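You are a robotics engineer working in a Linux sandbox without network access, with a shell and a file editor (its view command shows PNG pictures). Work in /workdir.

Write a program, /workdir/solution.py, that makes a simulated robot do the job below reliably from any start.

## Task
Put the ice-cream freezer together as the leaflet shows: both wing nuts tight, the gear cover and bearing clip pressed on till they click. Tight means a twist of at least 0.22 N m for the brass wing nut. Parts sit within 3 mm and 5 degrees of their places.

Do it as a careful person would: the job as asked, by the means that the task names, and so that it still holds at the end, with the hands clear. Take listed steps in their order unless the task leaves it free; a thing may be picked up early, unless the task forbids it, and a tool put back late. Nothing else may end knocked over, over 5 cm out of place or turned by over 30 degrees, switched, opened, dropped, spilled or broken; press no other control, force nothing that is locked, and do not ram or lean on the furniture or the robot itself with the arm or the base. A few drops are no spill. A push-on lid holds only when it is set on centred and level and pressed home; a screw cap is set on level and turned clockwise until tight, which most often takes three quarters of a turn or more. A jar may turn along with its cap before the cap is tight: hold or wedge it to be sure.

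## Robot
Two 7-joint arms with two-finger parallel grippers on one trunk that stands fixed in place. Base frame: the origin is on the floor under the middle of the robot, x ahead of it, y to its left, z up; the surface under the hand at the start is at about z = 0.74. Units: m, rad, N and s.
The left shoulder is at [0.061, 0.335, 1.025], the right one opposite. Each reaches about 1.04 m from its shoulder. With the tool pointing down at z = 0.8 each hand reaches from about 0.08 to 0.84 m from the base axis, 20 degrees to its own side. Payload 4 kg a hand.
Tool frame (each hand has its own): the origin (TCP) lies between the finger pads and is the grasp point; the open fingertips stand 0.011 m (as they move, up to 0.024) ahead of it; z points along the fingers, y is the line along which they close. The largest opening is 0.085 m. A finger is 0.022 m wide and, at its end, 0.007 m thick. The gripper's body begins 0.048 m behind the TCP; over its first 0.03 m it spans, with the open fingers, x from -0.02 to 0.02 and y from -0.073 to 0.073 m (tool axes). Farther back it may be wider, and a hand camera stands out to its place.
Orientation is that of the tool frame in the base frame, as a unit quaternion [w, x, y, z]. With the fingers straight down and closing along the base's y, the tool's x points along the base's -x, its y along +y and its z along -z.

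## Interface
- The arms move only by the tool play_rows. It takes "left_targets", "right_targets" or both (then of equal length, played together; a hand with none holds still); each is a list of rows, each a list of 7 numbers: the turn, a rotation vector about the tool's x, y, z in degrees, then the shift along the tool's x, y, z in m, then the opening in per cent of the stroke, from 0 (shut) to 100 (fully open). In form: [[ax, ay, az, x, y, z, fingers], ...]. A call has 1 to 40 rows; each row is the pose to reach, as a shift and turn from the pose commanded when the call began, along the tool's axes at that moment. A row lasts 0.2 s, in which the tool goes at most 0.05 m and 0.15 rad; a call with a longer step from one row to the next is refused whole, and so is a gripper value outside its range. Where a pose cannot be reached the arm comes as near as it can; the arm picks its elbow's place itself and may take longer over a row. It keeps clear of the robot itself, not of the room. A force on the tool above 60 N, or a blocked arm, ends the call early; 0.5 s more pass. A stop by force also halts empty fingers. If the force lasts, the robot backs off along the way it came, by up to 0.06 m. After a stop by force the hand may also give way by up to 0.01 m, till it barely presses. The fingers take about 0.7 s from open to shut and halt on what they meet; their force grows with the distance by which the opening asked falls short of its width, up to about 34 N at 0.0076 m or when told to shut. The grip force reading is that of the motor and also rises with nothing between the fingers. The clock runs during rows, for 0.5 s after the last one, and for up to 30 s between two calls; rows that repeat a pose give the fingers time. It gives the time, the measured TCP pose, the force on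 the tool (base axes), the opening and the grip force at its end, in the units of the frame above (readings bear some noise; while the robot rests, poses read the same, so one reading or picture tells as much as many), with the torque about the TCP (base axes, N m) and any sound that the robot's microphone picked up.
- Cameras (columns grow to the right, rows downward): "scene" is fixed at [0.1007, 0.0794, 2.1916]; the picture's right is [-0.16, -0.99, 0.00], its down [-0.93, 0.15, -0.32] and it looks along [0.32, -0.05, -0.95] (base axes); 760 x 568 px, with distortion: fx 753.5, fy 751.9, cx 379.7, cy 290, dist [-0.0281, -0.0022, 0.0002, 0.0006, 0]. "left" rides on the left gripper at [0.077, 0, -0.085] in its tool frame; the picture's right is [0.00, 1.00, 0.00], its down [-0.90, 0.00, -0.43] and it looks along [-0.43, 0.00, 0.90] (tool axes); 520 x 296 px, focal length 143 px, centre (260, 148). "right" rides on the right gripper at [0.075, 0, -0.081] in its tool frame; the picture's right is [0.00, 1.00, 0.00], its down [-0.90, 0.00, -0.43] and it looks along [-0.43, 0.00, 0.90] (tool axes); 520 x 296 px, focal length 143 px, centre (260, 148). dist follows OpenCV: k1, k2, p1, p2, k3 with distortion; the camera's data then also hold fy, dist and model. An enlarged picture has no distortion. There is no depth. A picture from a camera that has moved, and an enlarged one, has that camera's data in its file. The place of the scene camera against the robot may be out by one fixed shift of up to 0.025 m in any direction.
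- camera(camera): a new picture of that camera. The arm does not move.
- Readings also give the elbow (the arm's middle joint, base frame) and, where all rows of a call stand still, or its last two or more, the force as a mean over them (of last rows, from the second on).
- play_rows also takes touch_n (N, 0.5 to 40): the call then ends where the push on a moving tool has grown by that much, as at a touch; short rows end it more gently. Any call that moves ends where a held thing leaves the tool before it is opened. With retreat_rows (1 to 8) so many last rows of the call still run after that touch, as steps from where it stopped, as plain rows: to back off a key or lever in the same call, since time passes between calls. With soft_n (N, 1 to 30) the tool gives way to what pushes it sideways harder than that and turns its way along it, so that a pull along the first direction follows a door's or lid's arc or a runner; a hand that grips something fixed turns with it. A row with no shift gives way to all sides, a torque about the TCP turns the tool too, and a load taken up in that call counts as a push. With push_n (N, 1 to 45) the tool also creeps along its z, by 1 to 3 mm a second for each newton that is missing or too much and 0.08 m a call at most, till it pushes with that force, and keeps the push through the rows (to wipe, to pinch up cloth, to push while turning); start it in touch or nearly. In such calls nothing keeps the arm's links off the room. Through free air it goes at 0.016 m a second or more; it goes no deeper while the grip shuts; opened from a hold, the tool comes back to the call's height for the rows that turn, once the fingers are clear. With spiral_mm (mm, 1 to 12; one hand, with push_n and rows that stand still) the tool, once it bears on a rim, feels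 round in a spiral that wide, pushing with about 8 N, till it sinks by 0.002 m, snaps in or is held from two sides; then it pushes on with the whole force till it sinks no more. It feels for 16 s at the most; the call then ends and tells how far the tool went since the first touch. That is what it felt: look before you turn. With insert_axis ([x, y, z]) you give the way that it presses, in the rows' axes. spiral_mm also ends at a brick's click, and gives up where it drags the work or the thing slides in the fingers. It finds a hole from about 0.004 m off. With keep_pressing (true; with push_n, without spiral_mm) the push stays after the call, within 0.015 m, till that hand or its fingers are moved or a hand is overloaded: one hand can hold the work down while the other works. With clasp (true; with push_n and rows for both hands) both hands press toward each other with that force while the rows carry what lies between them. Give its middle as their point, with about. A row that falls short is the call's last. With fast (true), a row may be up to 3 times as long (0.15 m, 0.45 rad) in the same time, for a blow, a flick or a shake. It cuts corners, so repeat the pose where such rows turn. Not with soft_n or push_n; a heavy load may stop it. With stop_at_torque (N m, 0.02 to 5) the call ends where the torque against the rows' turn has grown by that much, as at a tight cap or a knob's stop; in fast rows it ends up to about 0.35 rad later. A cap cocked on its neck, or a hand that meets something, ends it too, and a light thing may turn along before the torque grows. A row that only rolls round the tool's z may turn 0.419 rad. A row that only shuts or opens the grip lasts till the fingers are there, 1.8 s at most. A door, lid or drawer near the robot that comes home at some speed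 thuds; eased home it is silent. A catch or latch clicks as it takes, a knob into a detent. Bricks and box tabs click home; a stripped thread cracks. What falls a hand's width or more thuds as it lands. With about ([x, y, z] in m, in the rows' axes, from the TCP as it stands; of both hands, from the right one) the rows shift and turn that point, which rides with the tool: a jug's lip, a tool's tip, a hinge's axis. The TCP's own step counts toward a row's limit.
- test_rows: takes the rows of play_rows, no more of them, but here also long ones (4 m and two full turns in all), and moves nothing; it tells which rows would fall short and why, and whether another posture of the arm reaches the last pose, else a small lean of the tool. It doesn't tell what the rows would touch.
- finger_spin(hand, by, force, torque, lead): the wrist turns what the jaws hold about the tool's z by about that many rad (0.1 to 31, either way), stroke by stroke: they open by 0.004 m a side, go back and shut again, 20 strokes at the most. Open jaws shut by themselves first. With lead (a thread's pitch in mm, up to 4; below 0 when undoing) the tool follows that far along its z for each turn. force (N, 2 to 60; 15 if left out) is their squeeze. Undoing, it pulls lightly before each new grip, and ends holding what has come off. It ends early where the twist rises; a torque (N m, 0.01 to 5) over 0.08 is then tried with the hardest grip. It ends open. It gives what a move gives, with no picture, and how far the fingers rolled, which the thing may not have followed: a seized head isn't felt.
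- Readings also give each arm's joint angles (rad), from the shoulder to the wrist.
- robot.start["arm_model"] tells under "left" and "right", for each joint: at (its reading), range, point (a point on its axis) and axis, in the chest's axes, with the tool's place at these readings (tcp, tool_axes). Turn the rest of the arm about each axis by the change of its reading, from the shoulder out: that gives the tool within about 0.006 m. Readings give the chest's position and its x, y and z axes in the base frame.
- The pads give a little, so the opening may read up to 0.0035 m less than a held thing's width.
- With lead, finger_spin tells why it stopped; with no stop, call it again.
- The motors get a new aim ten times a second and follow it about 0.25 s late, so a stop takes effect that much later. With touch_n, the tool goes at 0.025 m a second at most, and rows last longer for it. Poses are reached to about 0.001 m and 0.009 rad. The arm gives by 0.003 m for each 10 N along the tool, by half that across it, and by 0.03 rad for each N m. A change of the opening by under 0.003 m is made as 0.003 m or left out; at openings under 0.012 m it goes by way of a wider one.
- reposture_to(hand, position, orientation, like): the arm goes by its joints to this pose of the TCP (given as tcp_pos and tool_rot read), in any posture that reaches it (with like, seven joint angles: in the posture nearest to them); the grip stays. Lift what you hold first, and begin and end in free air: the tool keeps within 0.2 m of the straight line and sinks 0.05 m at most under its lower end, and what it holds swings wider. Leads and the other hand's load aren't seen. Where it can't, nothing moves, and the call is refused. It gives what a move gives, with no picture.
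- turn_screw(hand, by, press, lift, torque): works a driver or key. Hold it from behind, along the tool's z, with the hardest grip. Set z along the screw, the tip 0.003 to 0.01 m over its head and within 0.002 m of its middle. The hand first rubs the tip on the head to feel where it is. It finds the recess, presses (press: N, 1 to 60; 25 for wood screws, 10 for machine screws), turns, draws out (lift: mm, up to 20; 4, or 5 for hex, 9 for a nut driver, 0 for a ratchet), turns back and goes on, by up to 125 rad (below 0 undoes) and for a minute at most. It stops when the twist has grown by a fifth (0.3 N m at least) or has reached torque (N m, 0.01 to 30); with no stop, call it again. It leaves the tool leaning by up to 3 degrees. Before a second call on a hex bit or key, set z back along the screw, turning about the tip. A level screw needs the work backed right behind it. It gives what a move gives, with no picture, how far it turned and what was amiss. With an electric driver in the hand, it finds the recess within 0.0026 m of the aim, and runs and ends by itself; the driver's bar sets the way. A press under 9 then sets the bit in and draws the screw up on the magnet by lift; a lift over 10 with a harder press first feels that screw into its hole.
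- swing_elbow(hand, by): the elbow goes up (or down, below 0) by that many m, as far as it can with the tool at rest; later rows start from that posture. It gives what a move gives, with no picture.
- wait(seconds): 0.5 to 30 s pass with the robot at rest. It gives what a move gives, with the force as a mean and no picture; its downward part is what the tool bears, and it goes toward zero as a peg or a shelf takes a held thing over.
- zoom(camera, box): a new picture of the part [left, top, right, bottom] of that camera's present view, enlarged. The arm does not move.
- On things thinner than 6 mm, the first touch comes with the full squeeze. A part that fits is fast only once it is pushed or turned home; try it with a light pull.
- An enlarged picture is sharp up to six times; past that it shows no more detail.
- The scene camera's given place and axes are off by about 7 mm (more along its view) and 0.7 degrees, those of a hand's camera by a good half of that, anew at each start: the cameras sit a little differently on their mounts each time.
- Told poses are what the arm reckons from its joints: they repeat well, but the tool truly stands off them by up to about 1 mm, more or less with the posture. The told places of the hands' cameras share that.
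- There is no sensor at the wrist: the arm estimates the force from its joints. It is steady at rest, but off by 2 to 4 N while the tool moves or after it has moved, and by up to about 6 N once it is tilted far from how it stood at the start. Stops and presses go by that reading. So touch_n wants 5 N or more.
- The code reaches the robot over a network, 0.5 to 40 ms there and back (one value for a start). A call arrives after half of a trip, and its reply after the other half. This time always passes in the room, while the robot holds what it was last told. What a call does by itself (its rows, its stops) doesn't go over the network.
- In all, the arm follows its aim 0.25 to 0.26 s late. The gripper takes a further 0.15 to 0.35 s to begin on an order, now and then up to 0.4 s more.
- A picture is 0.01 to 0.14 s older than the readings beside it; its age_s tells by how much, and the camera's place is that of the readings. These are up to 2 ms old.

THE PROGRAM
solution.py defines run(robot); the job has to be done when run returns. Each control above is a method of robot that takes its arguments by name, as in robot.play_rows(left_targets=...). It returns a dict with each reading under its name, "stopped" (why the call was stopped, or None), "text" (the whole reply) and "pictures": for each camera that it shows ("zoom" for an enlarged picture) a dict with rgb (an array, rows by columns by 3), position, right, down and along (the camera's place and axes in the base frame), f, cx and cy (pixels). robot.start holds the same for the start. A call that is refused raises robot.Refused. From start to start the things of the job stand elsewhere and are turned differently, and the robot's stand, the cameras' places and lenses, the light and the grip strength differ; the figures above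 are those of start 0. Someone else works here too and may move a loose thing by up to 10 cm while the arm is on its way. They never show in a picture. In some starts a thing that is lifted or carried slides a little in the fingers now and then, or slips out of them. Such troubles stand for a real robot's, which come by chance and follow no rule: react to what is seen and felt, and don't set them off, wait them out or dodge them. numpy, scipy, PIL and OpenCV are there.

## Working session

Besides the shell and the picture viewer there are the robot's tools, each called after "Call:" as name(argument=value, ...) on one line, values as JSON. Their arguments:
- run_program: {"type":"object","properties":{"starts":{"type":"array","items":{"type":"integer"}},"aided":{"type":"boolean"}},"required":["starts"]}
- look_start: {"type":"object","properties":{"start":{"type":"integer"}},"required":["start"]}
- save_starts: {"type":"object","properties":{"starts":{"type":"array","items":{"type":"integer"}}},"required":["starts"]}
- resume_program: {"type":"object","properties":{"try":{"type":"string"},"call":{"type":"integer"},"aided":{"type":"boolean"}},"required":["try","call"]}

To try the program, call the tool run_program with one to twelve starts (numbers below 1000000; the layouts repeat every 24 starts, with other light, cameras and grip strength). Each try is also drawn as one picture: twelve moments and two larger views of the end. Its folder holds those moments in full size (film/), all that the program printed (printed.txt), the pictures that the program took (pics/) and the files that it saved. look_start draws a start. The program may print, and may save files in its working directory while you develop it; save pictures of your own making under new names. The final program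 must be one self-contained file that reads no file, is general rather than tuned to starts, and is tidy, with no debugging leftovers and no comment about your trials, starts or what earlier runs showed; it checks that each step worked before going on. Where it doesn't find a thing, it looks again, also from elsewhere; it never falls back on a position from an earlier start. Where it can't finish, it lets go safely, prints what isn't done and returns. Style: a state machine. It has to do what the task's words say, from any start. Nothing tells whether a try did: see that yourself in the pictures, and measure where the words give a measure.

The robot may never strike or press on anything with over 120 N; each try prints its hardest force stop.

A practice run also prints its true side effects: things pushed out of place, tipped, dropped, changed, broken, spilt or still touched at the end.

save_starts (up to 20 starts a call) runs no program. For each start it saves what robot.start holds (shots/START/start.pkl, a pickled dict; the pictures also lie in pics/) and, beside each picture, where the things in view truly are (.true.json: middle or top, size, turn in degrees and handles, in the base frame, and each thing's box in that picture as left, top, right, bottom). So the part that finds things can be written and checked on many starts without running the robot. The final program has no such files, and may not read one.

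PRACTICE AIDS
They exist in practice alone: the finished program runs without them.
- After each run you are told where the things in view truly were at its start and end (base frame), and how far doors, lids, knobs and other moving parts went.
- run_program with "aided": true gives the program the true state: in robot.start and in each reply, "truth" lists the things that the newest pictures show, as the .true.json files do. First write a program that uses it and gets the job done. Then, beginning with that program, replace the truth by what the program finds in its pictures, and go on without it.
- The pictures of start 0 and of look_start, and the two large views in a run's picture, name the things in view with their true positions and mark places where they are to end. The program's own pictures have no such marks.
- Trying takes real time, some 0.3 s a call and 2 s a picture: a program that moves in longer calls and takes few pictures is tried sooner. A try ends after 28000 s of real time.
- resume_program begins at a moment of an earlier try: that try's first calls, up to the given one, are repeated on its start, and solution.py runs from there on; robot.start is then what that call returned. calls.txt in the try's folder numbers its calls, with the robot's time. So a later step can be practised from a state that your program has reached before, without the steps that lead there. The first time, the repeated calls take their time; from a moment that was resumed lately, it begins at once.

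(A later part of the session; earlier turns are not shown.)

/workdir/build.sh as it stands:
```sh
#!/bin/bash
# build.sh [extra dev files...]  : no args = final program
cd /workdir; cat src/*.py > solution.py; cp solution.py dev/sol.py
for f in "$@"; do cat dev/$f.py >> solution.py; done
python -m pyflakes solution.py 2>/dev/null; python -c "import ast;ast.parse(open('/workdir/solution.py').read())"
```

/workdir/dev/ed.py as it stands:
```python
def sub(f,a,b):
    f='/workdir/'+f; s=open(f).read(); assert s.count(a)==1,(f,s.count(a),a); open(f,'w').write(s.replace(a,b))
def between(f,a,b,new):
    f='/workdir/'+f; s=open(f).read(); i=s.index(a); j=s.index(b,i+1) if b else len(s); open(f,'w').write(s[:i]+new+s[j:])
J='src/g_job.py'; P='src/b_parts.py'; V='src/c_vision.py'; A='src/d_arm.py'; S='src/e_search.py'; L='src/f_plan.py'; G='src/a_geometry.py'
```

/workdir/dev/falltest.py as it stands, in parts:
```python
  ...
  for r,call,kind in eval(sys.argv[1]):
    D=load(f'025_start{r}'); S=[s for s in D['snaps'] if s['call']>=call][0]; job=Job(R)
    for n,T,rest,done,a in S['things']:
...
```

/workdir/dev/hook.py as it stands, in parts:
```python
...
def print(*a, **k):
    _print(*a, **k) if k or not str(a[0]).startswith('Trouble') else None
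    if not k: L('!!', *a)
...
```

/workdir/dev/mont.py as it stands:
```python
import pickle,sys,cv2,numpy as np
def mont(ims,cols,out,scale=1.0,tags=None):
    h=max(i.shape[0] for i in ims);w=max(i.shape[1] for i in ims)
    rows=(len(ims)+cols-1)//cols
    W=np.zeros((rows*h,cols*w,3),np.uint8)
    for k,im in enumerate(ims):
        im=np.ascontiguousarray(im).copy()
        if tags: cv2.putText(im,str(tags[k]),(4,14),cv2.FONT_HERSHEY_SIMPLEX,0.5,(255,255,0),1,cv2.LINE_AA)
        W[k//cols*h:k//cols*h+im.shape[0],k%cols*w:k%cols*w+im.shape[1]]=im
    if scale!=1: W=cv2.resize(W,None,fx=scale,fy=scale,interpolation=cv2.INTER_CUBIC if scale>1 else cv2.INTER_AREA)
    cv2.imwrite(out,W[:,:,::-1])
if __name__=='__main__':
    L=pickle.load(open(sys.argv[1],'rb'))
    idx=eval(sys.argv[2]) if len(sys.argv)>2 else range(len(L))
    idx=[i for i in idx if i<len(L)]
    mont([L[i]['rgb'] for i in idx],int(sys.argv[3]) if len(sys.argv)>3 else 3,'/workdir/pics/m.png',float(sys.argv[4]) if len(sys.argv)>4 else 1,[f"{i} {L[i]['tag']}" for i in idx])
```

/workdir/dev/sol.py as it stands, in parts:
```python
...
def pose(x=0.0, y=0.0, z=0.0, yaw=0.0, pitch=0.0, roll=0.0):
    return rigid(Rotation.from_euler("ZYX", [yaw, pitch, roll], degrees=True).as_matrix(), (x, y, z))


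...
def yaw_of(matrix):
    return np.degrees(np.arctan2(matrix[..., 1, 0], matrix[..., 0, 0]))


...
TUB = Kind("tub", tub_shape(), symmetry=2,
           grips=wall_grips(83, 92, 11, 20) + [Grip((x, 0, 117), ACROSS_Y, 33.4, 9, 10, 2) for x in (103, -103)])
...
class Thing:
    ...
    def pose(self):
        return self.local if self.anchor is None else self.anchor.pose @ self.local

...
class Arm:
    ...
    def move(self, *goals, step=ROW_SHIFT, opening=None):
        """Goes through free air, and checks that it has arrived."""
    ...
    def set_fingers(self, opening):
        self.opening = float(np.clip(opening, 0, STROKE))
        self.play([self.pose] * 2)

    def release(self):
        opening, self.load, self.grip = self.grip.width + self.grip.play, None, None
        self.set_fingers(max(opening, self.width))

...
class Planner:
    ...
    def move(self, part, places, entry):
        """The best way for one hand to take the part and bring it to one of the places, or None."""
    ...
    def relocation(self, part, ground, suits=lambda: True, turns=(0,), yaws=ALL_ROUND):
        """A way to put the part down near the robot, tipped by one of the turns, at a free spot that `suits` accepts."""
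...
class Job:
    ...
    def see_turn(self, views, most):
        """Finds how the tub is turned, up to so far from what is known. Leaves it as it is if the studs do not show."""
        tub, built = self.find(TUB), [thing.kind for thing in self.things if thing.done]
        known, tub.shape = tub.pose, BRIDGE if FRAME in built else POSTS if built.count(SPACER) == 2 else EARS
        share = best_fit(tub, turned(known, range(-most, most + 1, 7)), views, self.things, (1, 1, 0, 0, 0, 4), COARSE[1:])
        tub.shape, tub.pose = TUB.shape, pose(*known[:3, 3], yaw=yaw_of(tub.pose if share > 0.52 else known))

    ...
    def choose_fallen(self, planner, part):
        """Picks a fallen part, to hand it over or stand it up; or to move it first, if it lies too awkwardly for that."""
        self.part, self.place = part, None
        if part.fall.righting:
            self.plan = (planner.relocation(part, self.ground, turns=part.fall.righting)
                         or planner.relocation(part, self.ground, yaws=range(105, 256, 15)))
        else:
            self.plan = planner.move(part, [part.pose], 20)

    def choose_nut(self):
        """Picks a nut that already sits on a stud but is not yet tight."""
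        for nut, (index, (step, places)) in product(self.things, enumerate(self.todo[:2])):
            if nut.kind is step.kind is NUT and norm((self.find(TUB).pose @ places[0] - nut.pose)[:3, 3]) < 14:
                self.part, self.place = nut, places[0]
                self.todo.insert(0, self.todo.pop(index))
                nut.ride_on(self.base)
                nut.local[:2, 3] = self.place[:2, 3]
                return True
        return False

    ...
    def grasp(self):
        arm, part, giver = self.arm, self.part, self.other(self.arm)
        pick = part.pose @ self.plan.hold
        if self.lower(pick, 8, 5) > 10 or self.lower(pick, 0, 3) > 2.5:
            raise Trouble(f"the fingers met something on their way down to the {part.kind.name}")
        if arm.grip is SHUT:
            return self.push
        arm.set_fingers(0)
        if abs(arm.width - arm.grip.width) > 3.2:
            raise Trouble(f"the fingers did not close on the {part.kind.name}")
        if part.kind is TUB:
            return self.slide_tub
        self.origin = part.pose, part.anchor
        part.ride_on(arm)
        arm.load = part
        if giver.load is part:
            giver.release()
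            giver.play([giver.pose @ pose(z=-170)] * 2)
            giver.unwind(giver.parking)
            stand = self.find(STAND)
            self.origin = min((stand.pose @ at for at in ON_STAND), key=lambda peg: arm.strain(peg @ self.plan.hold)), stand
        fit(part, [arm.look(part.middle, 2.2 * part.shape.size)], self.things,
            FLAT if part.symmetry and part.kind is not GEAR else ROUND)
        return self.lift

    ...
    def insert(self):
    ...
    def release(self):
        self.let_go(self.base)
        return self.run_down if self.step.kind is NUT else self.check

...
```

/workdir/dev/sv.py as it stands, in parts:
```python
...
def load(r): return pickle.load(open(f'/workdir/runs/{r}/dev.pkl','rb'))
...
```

Call:
run_program(starts=[206,207,208,209,210,211], aided=true)

```text
start 206: the program ran to its end; ended at 859 s after 388 calls; force stops 0; side effects: none; picture: runs/026_start206/film.png
truly, at the start (base frame, m): wooden freezer tub middle [0.634, -0.044, 0.827], turned -79.0 degrees; cream cylinder middle [0.663, 0.185, 0.802], turned 93.0 degrees; dasher middle [0.459, -0.026, 0.82], turned -75.0 degrees; white scraper middle [0.774, 0.304, 0.804], turned -78.0 degrees; white scraper middle [0.76, 0.37, 0.804], turned 102.0 degrees; cylinder lid middle [0.522, 0.219, 0.749], turned 178.0 degrees; blue gear frame middle [0.896, -0.403, 0.76], turned -73.0 degrees; black spacer middle [0.465, 0.322, 0.753], turned -52.0 degrees; black spacer middle [0.41, 0.179, 0.753], turned 60.0 degrees; brass crown gear middle [0.456, -0.142, 0.751], turned -71.0 degrees; freezer crank middle [0.515, -0.277, 0.751], turned 159.0 degrees; brass wing nut middle [0.644, -0.381, 0.751], turned 116.0 degrees; brass wing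 nut middle [0.568, -0.403, 0.751], turned 49.0 degrees; blue gear cover middle [0.664, -0.28, 0.754], turned -179.0 degrees; black bearing clip middle [0.826, 0.027, 0.75], turned 146.0 degrees
truly, at the end (base frame, m): wooden freezer tub middle [0.634, -0.044, 0.827], turned -79.0 degrees; cream cylinder middle [0.467, -0.008, 0.786], turned 161.0 degrees; dasher middle [0.452, -0.093, 0.82], turned -45.0 degrees; white scraper middle [0.774, 0.304, 0.804], turned -78.0 degrees; white scraper middle [0.76, 0.37, 0.804], turned 102.0 degrees; cylinder lid middle [0.576, 0.213, 0.749], turned 175.0 degrees; blue gear frame middle [0.896, -0.403, 0.76], turned -73.0 degrees; black spacer middle [0.465, 0.322, 0.753], turned -52.0 degrees; black spacer middle [0.41, 0.179, 0.753], turned 60.0 degrees; brass crown gear middle [0.456, -0.142, 0.751], turned -71.0 degrees; freezer crank middle [0.515, -0.277, 0.751], turned 159.0 degrees; brass wing nut middle [0.644, -0.381, 0.751], turned 116.0 degrees; brass wing nut middle [0.568, -0.403, 0.751], turned 49.0 degrees; blue gear cover middle [0.664, -0.28, 0.754], turned -179.0 degrees; black bearing clip middle [0.826, 0.027, 0.75], turned 146.0 degrees
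left 14 t 858.6

start 207: the program ran to its end; ended at 953 s after 450 calls; force stops 0; side effects: ic dasher on the floor; picture: runs/026_start207/film.png
truly, at the start (base frame, m): wooden freezer tub middle [0.722, 0.06, 0.827], turned 4.0 degrees; cream cylinder middle [0.717, 0.263, 0.802], turned 56.0 degrees; dasher middle [0.523, 0.221, 0.82], turned -42.0 degrees; white scraper middle [0.763, 0.377, 0.804], turned -75.0 degrees; white scraper middle [0.746, 0.442, 0.804], turned 105.0 degrees; cylinder lid middle [0.548, 0.414, 0.749], turned 81.0 degrees; blue gear frame middle [0.661, -0.178, 0.76], turned -85.0 degrees; black spacer middle [0.433, 0.335, 0.753], turned 111.0 degrees; black spacer middle [0.402, 0.189, 0.753], turned -17.0 degrees; brass crown gear middle [0.812, -0.149, 0.751], turned -25.0 degrees; freezer crank middle [0.502, -0.172, 0.751], turned 166.0 degrees; brass wing nut middle [0.498, -0.298, 0.751], turned 95.0 degrees; brass wing nut middle [0.727, -0.41, 0.751], turned -128.0 degrees; blue gear cover middle [0.486, 0.096, 0.754], turned -49.0 degrees; black bearing clip middle [0.59, -0.428, 0.75], turned -67.0 degrees
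truly, at the end (base frame, m): wooden freezer tub middle [0.722, 0.06, 0.827], turned 4.0 degrees; cream cylinder middle [0.722, 0.22, 0.802], turned 56.0 degrees; dasher middle [0.01, 0.278, 0.025], turned -77.0 degrees; white scraper middle [0.763, 0.377, 0.804], turned -75.0 degrees; white scraper middle [0.746, 0.442, 0.804], turned 105.0 degrees; cylinder lid middle [0.548, 0.414, 0.749], turned 81.0 degrees; blue gear frame middle [0.73, -0.177, 0.76], turned -93.0 degrees; black spacer middle [0.424, 0.36, 0.753], turned 113.0 degrees; black spacer middle [0.402, 0.189, 0.753], turned -17.0 degrees; brass crown gear middle [0.813, -0.148, 0.751], turned -25.0 degrees; freezer crank middle [0.502, -0.172, 0.751], turned 166.0 degrees; brass wing nut middle [0.666, -0.288, 0.749], turned 59.0 degrees; brass wing nut middle [0.727, -0.41, 0.751], turned -128.0 degrees; blue gear cover middle [0.486, 0.096, 0.754], turned -49.0 degrees; black bearing clip middle [0.487, -0.005, 0.75], turned -30.0 degrees
left 14 t 953.2

start 208: the program ran to its end; ended at 938 s after 437 calls; force stops 0; side effects: none; picture: runs/026_start208/film.png
truly, at the start (base frame, m): wooden freezer tub middle [0.559, -0.006, 0.827], turned 177.0 degrees; cream cylinder middle [0.807, 0.271, 0.802], turned -26.0 degrees; dasher middle [0.634, 0.149, 0.82], turned 177.0 degrees; white scraper middle [0.645, 0.23, 0.804], turned -85.0 degrees; white scraper middle [0.639, 0.297, 0.804], turned 95.0 degrees; cylinder lid middle [0.522, 0.293, 0.749], turned -157.0 degrees; blue gear frame middle [0.858, -0.42, 0.76], turned -61.0 degrees; black spacer middle [0.748, -0.101, 0.753], turned 32.0 degrees; black spacer middle [0.62, 0.375, 0.753], turned 50.0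 degrees; brass crown gear middle [0.561, -0.167, 0.751], turned -84.0 degrees; freezer crank middle [0.53, -0.338, 0.751], turned 169.0 degrees; brass wing nut middle [0.443, -0.151, 0.751], turned -30.0 degrees; brass wing nut middle [0.611, -0.464, 0.751], turned 82.0 degrees; blue gear cover middle [0.709, -0.19, 0.754], turned 148.0 degrees; black bearing clip middle [0.799, -0.212, 0.75], turned 126.0 degrees; drying stand middle [0.642, 0.263, 0.792], turned -85.0 degrees
truly, at the end (base frame, m): wooden freezer tub middle [0.559, -0.006, 0.827], turned 177.0 degrees; cream cylinder middle [0.723, 0.098, 0.802], turned 148.0 degrees; dasher middle [0.634, 0.149, 0.82], turned 168.0 degrees; white scraper middle [0.645, 0.23, 0.804], turned -85.0 degrees; white scraper middle [0.639, 0.297, 0.804], turned 95.0 degrees; cylinder lid middle [0.522, 0.293, 0.749], turned -157.0 degrees; blue gear frame middle [0.858, -0.42, 0.76], turned -61.0 degrees; black spacer middle [0.748, -0.099, 0.753], turned 30.0 degrees; black spacer middle [0.62, 0.375, 0.753], turned 50.0 degrees; brass crown gear middle [0.561, -0.167, 0.751], turned -84.0 degrees; freezer crank middle [0.53, -0.338, 0.751], turned 169.0 degrees; brass wing nut middle [0.443, -0.151, 0.751], turned -30.0 degrees; brass wing nut middle [0.611, -0.464, 0.751], turned 82.0 degrees; blue gear cover middle [0.709, -0.19, 0.754], turned 148.0 degrees; black bearing clip middle [0.485, -0.212, 0.75], turned 105.0 degrees; drying stand middle [0.642, 0.263, 0.792], turned -85.0 degrees
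left 14 t 938.4

start 209: the program ran to its end; ended at 971 s after 459 calls; force stops 0; side effects: none; picture: runs/026_start209/film.png
truly, at the start (base frame, m): wooden freezer tub middle [0.638, 0.072, 0.827], turned -87.0 degrees; cream cylinder middle [0.839, 0.091, 0.802], turned -83.0 degrees; dasher middle [0.852, 0.309, 0.82], turned -93.0 degrees; white scraper middle [0.702, 0.449, 0.804], turned -108.0 degrees; white scraper middle [0.724, 0.513, 0.804], turned 72.0 degrees; cylinder lid middle [0.591, 0.372, 0.749], turned 171.0 degrees; blue gear frame middle [0.724, -0.2, 0.76], turned -91.0 degrees; black spacer middle [0.507, 0.155, 0.753], turned -80.0 degrees; black spacer middle [0.562, 0.46, 0.753], turned 113.0 degrees; brass crown gear middle [0.489, 0.029, 0.751], turned 110.0 degrees; freezer crank middle [0.586, -0.24, 0.751], turned 162.0 degrees; brass wing nut middle [0.507, -0.076, 0.751], turned -10.0 degrees; brass wing nut middle [0.569, -0.378, 0.751], turned 122.0 degrees; blue gear cover middle [0.71, -0.42, 0.754], turned 157.0 degrees; black bearing clip middle [0.882, -0.033, 0.75], turned -151.0 degrees
truly, at the end (base frame, m): wooden freezer tub middle [0.638, 0.072, 0.827], turned -87.0 degrees; cream cylinder middle [0.906, -0.057, 0.786], turned 2.0 degrees; dasher middle [1.056, 0.339, 0.765], turned -119.0 degrees; white scraper middle [0.702, 0.449, 0.804], turned -108.0 degrees; white scraper middle [0.724, 0.513, 0.804], turned 72.0 degrees; cylinder lid middle [0.591, 0.372, 0.749], turned 171.0 degrees; blue gear frame middle [0.724, -0.2, 0.76], turned -91.0 degrees; black spacer middle [0.507, 0.155, 0.753], turned -80.0 degrees; black spacer middle [0.562, 0.46, 0.753], turned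 113.0 degrees; brass crown gear middle [0.489, 0.029, 0.751], turned 110.0 degrees; freezer crank middle [0.586, -0.24, 0.751], turned 162.0 degrees; brass wing nut middle [0.507, -0.076, 0.751], turned -10.0 degrees; brass wing nut middle [0.655, -0.484, 0.751], turned -59.0 degrees; blue gear cover middle [0.71, -0.42, 0.754], turned 157.0 degrees; black bearing clip middle [0.544, -0.124, 0.75], turned 120.0 degrees; drying stand middle [0.713, 0.481, 0.792], turned -108.0 degrees
left 14 t 971.4

start 210: the program ran to its end; ended at 879 s after 428 calls; force stops 0; side effects: none; picture: runs/026_start210/film.png
truly, at the start (base frame, m): wooden freezer tub middle [0.621, 0.1, 0.827], turned -89.0 degrees; cream cylinder middle [0.778, 0.128, 0.802], turned -8.0 degrees; dasher middle [0.449, 0.148, 0.82], turned 72.0 degrees; white scraper middle [0.766, 0.34, 0.804], turned -98.0 degrees; white scraper middle [0.774, 0.407, 0.804], turned 82.0 degrees; cylinder lid middle [0.616, 0.324, 0.749], turned 54.0 degrees; blue gear frame middle [0.754, -0.382, 0.76], turned 116.0 degrees; black spacer middle [0.515, 0.429, 0.753], turned 138.0 degrees; black spacer middle [0.517, 0.288, 0.753], turned 98.0 degrees; brass crown gear middle [0.461, -0.268, 0.751], turned 112.0 degrees; freezer crank middle [0.449, -0.136, 0.751], turned 160.0 degrees; brass wing nut middle [0.623, -0.122, 0.751], turned 102.0 degrees; brass wing nut middle [0.866, -0.155, 0.751], turned 119.0 degrees; blue gear cover middle [0.721, -0.103, 0.754], turned 1.0 degrees; black bearing clip middle [0.499, 0.056, 0.75], turned -8.0 degrees
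truly, at the end (base frame, m): wooden freezer tub middle [0.621, 0.1, 0.827], turned -89.0 degrees; cream cylinder middle [0.775, 0.128, 0.802], turned -11.0 degrees; dasher middle [0.475, 0.142, 0.82], turned 63.0 degrees; white scraper middle [0.766, 0.34, 0.804], turned -98.0 degrees; white scraper middle [0.774, 0.407, 0.804], turned 82.0 degrees; cylinder lid middle [0.616, 0.324, 0.749], turned 54.0 degrees; blue gear frame middle [0.754, -0.382, 0.76], turned 116.0 degrees; black spacer middle [0.515, 0.429, 0.753], turned 138.0 degrees; black spacer middle [0.517, 0.288, 0.753], turned 98.0 degrees; brass crown gear middle [0.461, -0.268, 0.751], turned 112.0 degrees; freezer crank middle [0.449, -0.136, 0.751], turned 160.0 degrees; brass wing nut middle [0.623, -0.122, 0.751], turned 102.0 degrees; brass wing nut middle [0.46, 0.005, 0.747], turned -165.0 degrees; blue gear cover middle [0.551, -0.09, 0.754], turned 16.0 degrees; black bearing clip middle [0.499, 0.056, 0.75], turned -8.0 degrees
left 14 t 878.6

start 211: the program ran to its end; ended at 873 s after 401 calls; force stops 0; side effects: none; picture: runs/026_start211/film.png
truly, at the start (base frame, m): wooden freezer tub middle [0.58, 0.064, 0.827], turned -90.0 degrees; cream cylinder middle [0.744, 0.222, 0.802], turned -99.0 degrees; dasher middle [0.456, 0.269, 0.82], turned -126.0 degrees; white scraper middle [0.705, 0.356, 0.804], turned -90.0 degrees; white scraper middle [0.705, 0.424, 0.804], turned 90.0 degrees; cylinder lid middle [0.497, 0.403, 0.749], turned -85.0 degrees; blue gear frame middle [0.676, -0.203, 0.76], turned -92.0 degrees; black spacer middle [0.44, 0.125, 0.753], turned 66.0 degrees; black spacer middle [0.667, 0.543, 0.753], turned -8.0 degrees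; brass crown gear middle [0.803, 0.09, 0.751], turned 110.0 degrees; freezer crank middle [0.466, -0.195, 0.751], turned 150.0 degrees; brass wing nut middle [0.603, -0.433, 0.751], turned -34.0 degrees; brass wing nut middle [0.762, -0.396, 0.751], turned 126.0 degrees; blue gear cover middle [0.867, -0.312, 0.754], turned 18.0 degrees; black bearing clip middle [0.577, -0.194, 0.75], turned -94.0 degrees
truly, at the end (base frame, m): wooden freezer tub middle [0.58, 0.064, 0.827], turned -90.0 degrees; cream cylinder middle [0.723, -0.027, 0.802], turned 90.0 degrees; dasher middle [0.502, 0.266, 0.82], turned -151.0 degrees; white scraper middle [0.705, 0.356, 0.804], turned -90.0 degrees; white scraper middle [0.705, 0.424, 0.804], turned 90.0 degrees; cylinder lid middle [0.498, 0.404, 0.749], turned -86.0 degrees; blue gear frame middle [0.676, -0.203, 0.76], turned -92.0 degrees; black spacer middle [0.44, 0.125, 0.753], turned 66.0 degrees; black spacer middle [0.667, 0.543, 0.753], turned -8.0 degrees; brass crown gear middle [0.803, 0.09, 0.751], turned 110.0 degrees; freezer crank middle [0.466, -0.195, 0.751], turned 150.0 degrees; brass wing nut middle [0.603, -0.433, 0.751], turned -34.0 degrees; brass wing nut middle [0.762, -0.396, 0.751], turned 126.0 degrees; blue gear cover middle [0.867, -0.312, 0.754], turned 18.0 degrees; black bearing clip middle [0.459, -0.082, 0.75], turned 15.0 degrees; drying stand middle [0.705, 0.39, 0.792], turned -90.0 degrees
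left 14 t 872.7
```

```bash
cd /workdir; for s in 206 207 208 209 210 211; do echo "#### $s"; grep -E "RIGHT (truth|no|dropped)|!!|PLAN|== push" runs/026_start$s/log.txt | cut -c1-135 | sed 's/array(.*//; s/^\[ *\([0-9]*\) *[0-9.]*\]/\1/; s/RIGHT //; s/cost [0-9.]*//; s/ -\?0\.0)/)/g'; done
```

```text
#### 206
59 dropped cream cylinder (6, 
88 truth cream cylinder [((528, 85, 786), 90)] views 14
88   PLAN left reloc cream cylinder  (557.6 157.4 789.7 -143.5 -45.0) -> (454.8 65.8 875.1 -45.0 35.0) cpu 
96 !! Trouble: the fingers did not close on the cream cylinder
128 truth cream cylinder [((510, 75, 786), 90)] views 14
128   PLAN left reloc cream cylinder  (532.6 148.9 789.7 -138.4 -45.0) -> (454.8 65.8 875.1 -45.0 35.0) cpu 
136 !! Trouble: the fingers did not close on the cream cylinder
168 truth cream cylinder [((501, 60, 786), 90)] views 14
168   PLAN left reloc cream cylinder  (513.2 135.8 789.7 -130.7 -45.0) -> (462.2 57.5 875.1 -30.0 35.0) cpu 
176 !! Trouble: the fingers did not close on the cream cylinder
208 truth cream cylinder [((491, 44, 786), 90)] views 14
208   PLAN left reloc cream cylinder  (495.2 120.8 789.7 -124.5 -45.0) -> (462.2 57.5 875.1 -30.0 35.0) cpu 
216 !! Trouble: the fingers did not close on the cream cylinder
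248 truth cream cylinder [((482, 26, 786), 90)] views 14
248   PLAN left reloc cream cylinder  (479.3 103.6 789.7 -119.1 -45.0) -> (462.2 57.5 875.1 -30.0 35.0) cpu 
256 !! Trouble: the fingers did not close on the cream cylinder
318 truth cream cylinder [((475, 9, 786), 90)] views 28
318   PLAN left reloc cream cylinder  (464.8 85.1 789.7 -113.8 -45.0) -> (462.2 57.5 875.1 -30.0 35.0) cpu 0
326 !! Trouble: the fingers did not close on the cream cylinder
388 truth cream cylinder [((467, -8, 786), 90)] views 28
388 !! left 14 t 858.6
#### 207
59 dropped cream cylinder (8, 
88 truth cream cylinder [((722, 220, 802), 0)] views 14
100 dropped dasher (5, 
159 truth dasher [((16, 271, 43), 82), ((16, 272, 43), 82), ((17, 271, 43), 82), ((17, 271, 44), 82)] views 28
170 dropped bearing clip (5, 
230 truth bearing clip [((611, -306, 749), 90)] views 28
230   PLAN right reloc bearing clip  (620.5 -299.1 767.1 35.5 25.0) -> (483.3 -11.7 768.6 60.0 -45.0) cpu 0.
308 truth bearing clip [((487, -5, 750), 0)] views 28
319 dropped wing nut (10, 
379 truth wing nut [((676, -304, 751), 86), ((727, -410, 751), 0)] views 28
379   PLAN right reloc wing nut  (652.8 -325.7 766.6 -0.0 0.0) -> (730.5 -247.9 766.6 -0.0 0.0) cpu 4.2
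381   PLAN right reloc wing nut  (678.5 -354.4 766.6 -0.0 0.0) -> (678.5 -294.4 766.6 -0.0 0.0) cpu 6.0
389 == push cream cylinder
450 truth wing nut [((666, -288, 749), 90), ((727, -410, 751), 0)] views 28
450 !! left 14 t 953.2
#### 208
59 dropped cream cylinder (9, 
88 truth cream cylinder [((712, 370, 786), 90)] views 14
88   PLAN left reloc cream cylinder  (732.2 445.2 789.7 -72.3 -45.0) -> (688.0 82.2 875.1 90.0 35.0) cpu 0.
167 truth cream cylinder [((723, 98, 802), 0)] views 28
179 dropped dasher (6, 
238 truth dasher [((634, 149, 820), 0)] views 28
249 dropped bearing clip (10, 
309 truth bearing clip [((837, -197, 750), 180)] views 28
309   PLAN right reloc bearing clip  (829.7 -188.9 767.0 -39.8 -30.0) -> (500.5 -203.9 768.4 30.0 40.0) cpu 
357 truth bearing clip [((495, -207, 749), 90)] views 14
357   PLAN left reloc bearing clip  (487.0 -212.8 767.1 30.3 -25.0) -> (477.0 -213.5 768.6 -165.0 45.0) cpu 
437 truth bearing clip [((485, -212, 750), 0)] views 28
437 !! left 14 t 938.4
#### 209
59 dropped cream cylinder (5, 
88 truth cream cylinder [((906, -57, 786), 90)] views 14
88 no plan
100 dropped dasher (6, 
159 truth dasher [((1056, 339, 765), 96)] views 28
170 dropped wing nut (7, 
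230 truth wing nut [((507, -76, 751), 0), ((631, -454, 751), 0)] views 28
230   PLAN right reloc bearing clip  (814.9 -172.4 767.1 25.6 -25.0) -> (546.7 -132.4 766.8 -105.0 45.0) cpu
309 truth bearing clip [((548, -126, 749), 90)] views 28
309   PLAN left reloc bearing clip  (551.9 -116.1 767.1 -105.1 -25.0) -> (538.3 -126.7 768.6 -150.0 45.0) cp
388 truth bearing clip [((544, -124, 750), 0)] views 28
399 dropped wing nut (3, 
459 truth wing nut [((507, -76, 751), 0), ((655, -484, 751), 180)] views 28
459 !! left 14 t 971.4
#### 210
59 dropped cream cylinder (2, 
88 truth cream cylinder [((775, 128, 802), 0)] views 14
99 dropped dasher (7, 
129 truth dasher [((475, 142, 820), 0)] views 14
140 dropped wing nut (8, 
170 truth wing nut [((623, -122, 751), 0), ((765, -79, 747), 121)] views 14
170   PLAN right reloc gear cover  (721.9 -105.0 781.3 15.0 -5.0) -> (549.0 -90.6 781.3 30.0 -5.0) cpu 0.6
189   PLAN right reloc wing nut  (766.3 -79.8 765.6 -13.5 -15.0) -> (458.9 4.2 765.6 105.0 -15.0) cpu 1.1
236 truth wing nut [((459, 5, 747), 121), ((623, -122, 751), 0)] views 14
236   PLAN left reloc wing nut  (458.5 9.0 763.5 -74.3 0.0) -> (458.2 6.8 763.5 -75.0 0.0) cpu 1.5
284 truth wing nut [((461, 1, 747), 121), ((623, -122, 751), 0)] views 14
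284   PLAN right reloc wing nut  (459.8 4.2 764.4 104.2 -5.0) -> (458.4 5.9 764.4 105.0 -5.0) cpu 2.5
332 truth wing nut [((460, 4, 747), 121), ((623, -122, 751), 0)] views 14
332   PLAN left reloc wing nut  (459.1 8.5 763.5 -73.6 0.0) -> (458.2 6.8 763.5 -75.0 0.0) cpu 2.1
380 truth wing nut [((461, 1, 747), 121), ((623, -122, 751), 0)] views 14
380   PLAN right reloc wing nut  (460.2 4.4 764.4 105.6 -5.0) -> (458.4 5.9 764.4 105.0 -5.0) cpu 2.5
428 truth wing nut [((460, 5, 747), 121), ((623, -122, 751), 0)] views 14
428 !! left 14 t 878.6
#### 211
59 dropped cream cylinder (10, 
88 truth cream cylinder [((704, 197, 786), 90)] views 14
88   PLAN left reloc cream cylinder  (769.9 159.1 768.2 -30.0 -10.0) -> (622.6 244.1 768.2 -30.0 -10.0) cpu
95 == push cream cylinder
126 truth cream cylinder [((556, 283, 786), 90)] views 14
126   PLAN left reloc cream cylinder  (550.2 361.4 789.7 -119.1 -45.0) -> (715.8 10.3 875.1 -150.0 35.0) cpu 
174 truth cream cylinder [((723, -27, 802), 0)] views 14
186 dropped dasher (7, 
215 truth dasher [((411, 414, 765), 96)] views 14
215   PLAN left reloc dasher  (400.1 470.4 770.9 -79.9 -35.0) -> (473.4 274.4 883.5 -15.0 45.0) cpu 0.4
264 truth dasher [((502, 266, 820), 0)] views 14
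275 dropped bearing clip (4, 
305 truth bearing clip [((563, -192, 750), 180)] views 14
305   PLAN right reloc bearing clip  (552.3 -202.6 766.7 52.2 -35.0) -> (457.1 -79.0 769.9 105.0 35.0) cpu 0
353 truth bearing clip [((460, -83, 749), 90)] views 14
353   PLAN right reloc bearing clip  (460.8 -92.8 767.1 105.5 -25.0) -> (456.5 -77.0 768.6 105.0 45.0) cpu 1
401 truth bearing clip [((459, -82, 750), 0)] views 14
401 !! left 14 t 872.7
```

```bash
cd /workdir; grep -E "^\[( 9[0-6]|13[2-6]) " runs/026_start206/log.txt | cut -c1-170 | head -30; python3 - <<'E'
import sys; sys.path.insert(0,'/workdir/dev')
from sv import *
D=load('026_start206'); print([i for i,v in enumerate(D['views']) if v['state']=='approach'])
D=load('026_start208'); print([i for i,v in enumerate(D['views']) if v['state']=='approach'])
D=load('026_start211'); print([i for i,v in enumerate(D['views']) if v['state']=='approach'])
E
grep -E "FIT#.*cream" runs/026_start208/log.txt | sed -n 4,14p | cut -c1-170; python3 dev/sv.py 026_start206 "[39,40]" 026_start208 "[39,40]" -2x0.7
```

```text
[ 90  214.6]   l 38r  (624.6 208.0 871.5 -147.5 -40.3 6.2) e(0.9 1.7 -0.4 0.3 -0.1 0.2) F(1 1 2) Tz-0.32 w20.4 J112,140,1144  
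[ 91  214.6]   FIT#55 cream cylinder [39] share 0.53 d(0.0 0.3 -1.7 0.1 0.0 -0.0) (477.8 46.5 786.0 36.4 90.0 0.0) TRUE (528 85 722) yaw 126 tilt 90
[ 91  214.6]   FIT#56 cream cylinder [39] share 0.24 d(9.1 5.9 0.0 0.0 0.0 -60.0) (537.2 89.5 740.0 -60.0 0.0 0.0) TRUE (528 85 722) yaw 126 tilt 90
[ 91  214.6]   FIT#57 cream cylinder [39] share 0.54 d(0.0 -37.1 12.2 -36.4 0.0 0.0) (477.8 46.5 786.0 36.4 90.0 0.0) TRUE (528 85 722) yaw 126 tilt 90
[ 92  218.5]   l 3r  (618.1 201.4 866.0 -147.7 -41.4 5.7) e(0.5 -0.4 0.1 -0.1 -0.0 -0.2) F(2 0 1) Tz-0.49 w20.4 J112,140,1143  
[ 93  218.5]   FIT#58 cream cylinder [40] share 0.52 d(0.0 -0.2 -0.0 0.0 0.0 -0.0) (477.9 46.3 786.0 36.4 90.0 0.0) TRUE (528 85 722) yaw 126 tilt 90
[ 93  218.5] == grasp cream cylinder
[ 94  223.1]   l 20r {'touch_n': 7.0} (562.8 161.5 797.2 -143.7 -45.2 0.4) e(-0.1 0.5 -0.5 -0.4 -0.0 0.2) F(2 0 0) Tz-0.22 w20.4 J98,141,1155  
[ 95  224.4]   l 4r {'touch_n': 7.0} (556.6 156.5 790.2 -143.2 -45.3 -0.3) e(0.2 0.2 0.5 0.0 0.4 0.2) F(3 2 1) Tz-0.10 w20.4 J96,141,1157  
[ 96  225.7]   l 2r  (556.4 156.2 790.3 -143.2 -45.2 -0.2) e(-0.2 -0.3 0.1 -0.0 -0.1 0.2) F(2 1 0) Tz-0.15 w0.0 J96,141,1157  
[ 96  225.7] !! Trouble: the fingers did not close on the cream cylinder
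[ 96  225.7] == recover cream cylinder
[132  311.6]   l 2r  (588.0 202.3 866.4 -137.8 -45.2 -0.2) e(0.1 0.6 0.5 -0.0 0.2 -0.2) F(1 1 0) Tz-0.08 w21.1 J107,138,1178  
[133  311.6]   FIT#95 cream cylinder [56] share 0.49 d(0.0 0.3 -0.3 -0.1 0.0 0.0) (464.3 33.1 786.0 42.3 90.0 0.0) TRUE (510 75 725) yaw 132 tilt 90
[133  311.6] == grasp cream cylinder
[134  316.2]   l 20r {'touch_n': 7.0} (537.1 155.1 797.6 -137.5 -44.8 0.0) e(0.3 -0.9 -0.1 0.2 -0.2 0.1) F(3 1 1) Tz-0.35 w21.1 J88,142,1198  
[135  317.5]   l 4r {'touch_n': 7.0} (530.8 151.2 789.5 -137.9 -44.9 0.6) e(-0.1 0.6 -0.2 -0.3 -0.3 0.2) F(3 2 -0) Tz-0.03 w21.1 J86,144,1199  
[136  318.8]   l 2r  (530.8 151.2 789.5 -137.9 -44.9 0.6) e(0.0 0.0 0.0 0.0 0.0 -0.0) F(2 1 -0) Tz-0.02 w0.0 J86,144,1199  
[136  318.8] !! Trouble: the fingers did not close on the cream cylinder
[136  318.8] == recover cream cylinder
[22, 23, 39, 40, 55, 56, 71, 72, 87, 88, 103, 104, 133, 134]
[22, 23, 39, 40, 71, 72, 102, 103, 133, 134, 151, 152]
[22, 23, 39, 40, 55, 56, 73, 74, 90, 91, 108, 109, 125, 126, 143, 144]
[ 56  133.1]   FIT#21 cream cylinder [24] share 0.64 d(-1.3 -0.1 0.0 -0.0 0.0 -0.0) (805.1 270.4 740.0 0.0 0.0 -0.0) TRUE (806 270 740) yaw -27 tilt 0
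[ 88  175.4]   FIT#27 cream cylinder [] share 0.00 d(0.0 0.0 0.0 0.0 0.0 0.0) (0.0 0.0 740.0 0.0 0.0 0.0) TRUE (712 370 721) yaw 18 tilt 90
[ 88  175.4]   FIT#28 cream cylinder [26, 27] share 0.68 d(0.0 0.0 0.0 0.0 0.0 -0.0) (731.1 310.1 786.0 107.7 90.0 0.0) TRUE (712 370 721) yaw 18 tilt 90
[ 91  213.6]   FIT#55 cream cylinder [39] share 0.59 d(0.0 0.5 -1.1 0.0 0.0 -0.0) (731.0 308.9 786.0 107.7 90.0 0.0) TRUE (712 370 721) yaw 18 tilt 90
[ 91  213.6]   FIT#56 cream cylinder [39] share 0.26 d(-5.7 16.3 0.0 0.0 0.0 60.0) (706.3 384.7 740.0 60.0 0.0 0.0) TRUE (712 370 721) yaw 18 tilt 90
[ 91  213.6]   FIT#57 cream cylinder [39] share 0.59 d(0.0 59.5 43.5 72.3 0.0 -0.0) (693.1 428.0 786.0 -72.3 90.0 0.0) TRUE (712 370 721) yaw 18 tilt 90
[ 93  216.7]   FIT#58 cream cylinder [40] share 0.60 d(0.0 -0.2 0.3 0.0 0.0 -0.0) (731.1 309.3 786.0 107.6 90.0 0.0) TRUE (712 370 721) yaw 18 tilt 90
[ 97  224.0]   FIT#59 cream cylinder [41] share 0.54 d(0.0 1.4 2.1 0.8 0.0 0.0) (729.2 310.8 786.0 106.9 90.0 0.0) TRUE (710 370 720) yaw 17 tilt 90
[102  239.0]   FIT#60 cream cylinder [42] share 0.55 d(1.2 -0.1 -0.3 -0.1 -0.5 0.0) (730.5 101.3 792.8 -89.8 9.8 0.2) TRUE (730 92 780) yaw 137 tilt 10
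[102  239.0]   FIT#61 cream cylinder [42] share 0.58 d(1.2 -0.5 -0.4 -0.2 -0.8 0.1) (730.1 101.4 792.7 -89.7 9.6 0.1) TRUE (730 92 780) yaw 137 tilt 10
[137  285.2]   FIT#67 cream cylinder [46, 47, 45] share 0.73 d(-0.0 0.0 0.0 0.0 0.0 -0.0) (723.2 97.5 740.0 -0.0 0.0 0.0) TRUE (723 98 740) yaw 148 tilt 0
```

View /workdir/pics/m.png

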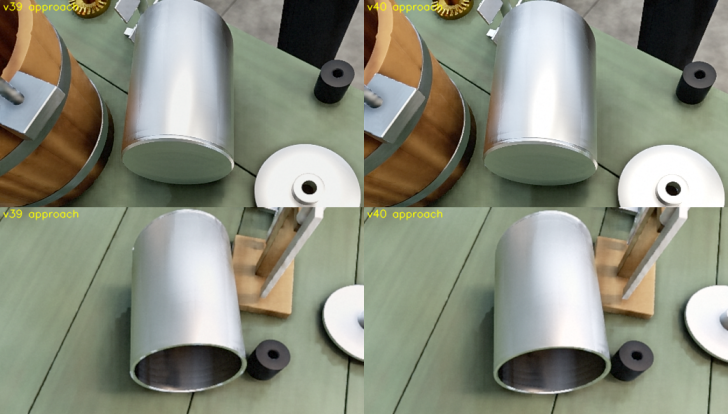

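```bash
cd /workdir; cat > /tmp/e.py <<'E'
import sys; sys.path.insert(0,'/workdir/dev')
from ed import *
sub(J,'''        arm.set_fingers(0)
        if abs(arm.width - arm.grip.width) > 3.2:
''','''        arm.set_fingers(0)
        if arm.grip.axial and arm.width < 2:        # this is the cylinder's closed end, and the fingers have pushed it along
            part.pose = part.pose @ pose(z=107, roll=180)
            arm.release()
            return self.choose
        if abs(arm.width - arm.grip.width) > 3.2:
''')
between(J,"        self.part, self.place = part, None\n        if part.fall.righting:","    def choose_nut(",'''        def righted():
            return planner.relocation(part, self.ground, turns=part.fall.righting)

        self.part, self.place = part, None
        if part.fall.righting:
            self.plan = righted() or planner.relocation(part, self.ground, righted, yaws=range(105, 256, 15))
        else:
            self.plan = planner.move(part, [part.pose], 20)

''')
sub(J,"tub.shape, tub.pose = TUB.shape, pose(*known[:3, 3], yaw=yaw_of(tub.pose if share > 0.52 else known))","tub.shape, tub.pose = TUB.shape, pose(*known[:3, 3], yaw=yaw_of(tub.pose if share > 0.52 else known))")
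sub('dev/falltest.py',"load(f'025_start{r}')","load(f'02{5+(r>205)}_start{r}')")
E
python3 /tmp/e.py; ./build.sh; awk 'length>125{print FILENAME": "FNR": "length}' src/*.py
python3 dev/falltest.py "[(210,236,NUT),(203,570,DASHER),(207,450,NUT)]" > /tmp/o1 2>&1 & python3 dev/plantest.py "range(0,24)" > /tmp/o2 2>&1; wait; cat /tmp/o1; cut -c1-200 /tmp/o2
```

```text
src/b_parts.py: 123: 128
src/b_parts.py: 268: 127
src/f_plan.py: 157: 130
src/g_job.py: 108: 127
210 wing nut [460.   4. 748.] yaw 106 
       wing nut l [-74   0   0]->[-30   0   0] tilt 121 to [ 488. -179.] 1s
       wing nut r [-30 -40   0]->[ 0 45  0] tilt 36 to [ 487. -180.] 0s OK
203 dasher [647. 242. 765.] yaw -38 
       tub l [-42   0   0]->[-27   0   0] tilt 0 to [596.  70.] 3s
       dasher l [-38   0   0]->[105   0   0] tilt 96 to [550. 361.] 2s
       dasher l [-75 -35   0]->[-30  45   0] tilt 16 to [509. 306.] 0s OK
207 wing nut [ 666. -292.  750.] yaw -5 
      PUSH wing nut r [ 45 -10   0]->[ 45 -10   0] tilt 90 to [ 608. -276.] 0s
       wing nut r [-5 25  0]->[ 60 -45   0] tilt 20 to [521.  32.] 0s OK
0: >tubL0[-15.   0.  75.] cylL0 dasL-10 scrL-5 scrL-15 lidL-5 spaL-10 spaL-10 fraR10 nutR0 nutR-20 geaL-5 craL0 covR-25 cliR0 4s
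1: cylL0 dasL0 scrL0 scrL0 lidL0 spaL0 spaL-5 >covR-15[489.97002318 210.01730713] fraR0 nutL0 nutR-5 geaL0 craR-25 covL0 cliR-30 1s
2: >tubL0[-60.   0.  60.] cylL0 dasL-5 scrL0 scrL0 lidL0 spaL-10 spaR-25 fraR20 nutR-15 nutR-30 geaR-15 craL0 covL0 cliR-20 4s
3: cylL0 dasL0 scrL0 scrL0 lidL0 spaR0 spaL0 fraR-15 nutR0 nutR-35 geaL0 craL-5 covL-15 cliR-30 1s
4: cylL-20 dasL0 scrL0 scrL0 lidL0 spaL-10 spaL0 >cliR-15[520. 270.] fraR-5 nutR0 nutR-15 geaR-5 craR-15 covR-5 cliL-5 1s
5: cylL0 dasL0 scrL-20 scrL-30 lidL0 spaL0 spaL0 fraR-5 nutR0 nutR-15 geaR-5 craL0 covR-20 cliL-10 1s
6: cylL0 dasL0 scrL0 scrL-20 lidL0 spaL0 spaR0 >covL-15[490.03461425 -90.        ] fraR-10 nutL0 nutR-25 geaR-10 craR-20 covL0 cliR-25 1s
7: >tubL0[-15.   0.  75.] cylL0 dasL-5 scrL0 scrL0 lidL0 spaL0 spaL0 fraR15 nutR0 nutL-10 geaL0 craL0 covR-20 cliL-20 3s
8: cylL0 dasL-25 scrL-5 scrL-15 lidL-5 spaR0 spaL-10 >covR-15[460.02447597  90.02447597] fraR0 nutR0 nutR0 geaR0 craR-20 covR0 cliR-10 1s
9: cylL-20 dasR-10 scrL-15 scrL-25 lidL-10 spaL0 spaL-25 fraR0 nutR0 nutR-15 geaR0 craR-5 covL-30 cliR-10 2s
10: cylL-10 dasL0 scrL0 scrL0 lidL0 spaL0 spaL0 fraR0 nutR0 nutR-15 geaL0 craL0 covR-20 cliL-10 1s
11: cylL0 dasL0 scrL0 scrL0 lidL0 spaL0 spaL-5 >covL-15[550.00895883 -89.9665652 ] fraR-15 nutR-5 nutL0 geaL-10 craR-25 covL0 cliR-30 1s
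12: >tubL0[ 0.  0. 45.] cylL0 dasL-5 scrL0 scrL-10 lidL0 spaR0 spaL0 fraR15 nutR0 nutR-30 geaR-15 craL-5 covR-15 cliR-25 2s
13: cylL-20 dasL-10 scrL0 scrL-5 lidL0 spaL0 spaL-10 >covR-35[550.01730713 270.02997682] fraR-15 nutR-5 nutR-25 geaL-10 craR-25 covL0 cliL-30 1s
14: cylL0 dasR-5 scrL-10 scrL-20 lidR-5 spaR0 spaL0 >cliR-30[460.  60.] fraR-25 nutR0 nutR-5 geaR0 craR-15 covR0 cliR-15 1s
15: >tubL0[-60.   0.  75.] cylL0 dasL-5 scrL-10 scrL-15 lidL0 spaR0 spaL-5 >covR0[459.97552403  90.02447597] fraR15 nutR0 nutL-15 geaR-15 craL0 covR-30 cliR0 5s
16: >tubR0[-15. -15.   0.] cylL-10 dasL0 scrL0 scrL0 lidL0 spaL0 spaR-5 fraR-20 nutL0 nutR0 geaR0 craR-5 covR0 cliR-10 3s
17: cylL-25 dasL-20 scrL0 scrL-5 lidL0 spaL0 spaR0 >cliR-35[ 550. -120.] fraR-10 nutR0 nutL0 geaL0 craR-20 covR-10 cliL-15 1s
18: cylL-10 dasL0 scrL-5 scrL-20 lidL0 spaL0 spaL0 >cliR-35[ 4.60000000e+02 -1.08779196e-15] >fraR-30[585.29344729 369.4568507 ] fraL0 nutR0 nutR-25 geaL-5 craL-5 covR-15 cliL-10 1s
19: cylL0 dasL0 scrL0 scrL0 lidL0 spaL0 spaR0 fraR0 nutR0 nutR-10 geaL-15 craL0 covR-20 cliL-10 1s
20: >tubR0[-30.  45.  15.] cylL-20 dasL-5 scrL0 scrL-5 lidL0 spaL0 spaR-20 >cliR-20[ 520. -120.] fraR-15 nutR0 nutR-10 geaL-25 craR-15 covR-5 cliL-15 6s
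21: cylL0 dasL0 scrL0 scrL0 lidL0 spaL0 spaL-10 fraR-5 nutR0 nutR-15 geaL0 craR-20 covR-25 cliR-25 1s
22: >tubL0[ 0.  0. 60.] cylL0 dasL-5 scrL-5 scrL-20 lidL0 spaR0 spaL0 fraR-20 nutR0 nutL-25 geaL0 craL0 covR-15 cliR-5 3s
23: cylL-25 dasL-5 scrL-5 scrL-10 lidL-20 spaL0 spaL-15 fraR-10 nutR0 nutL0 geaR-10 craR-20 covR-10 cliR25 1s
```

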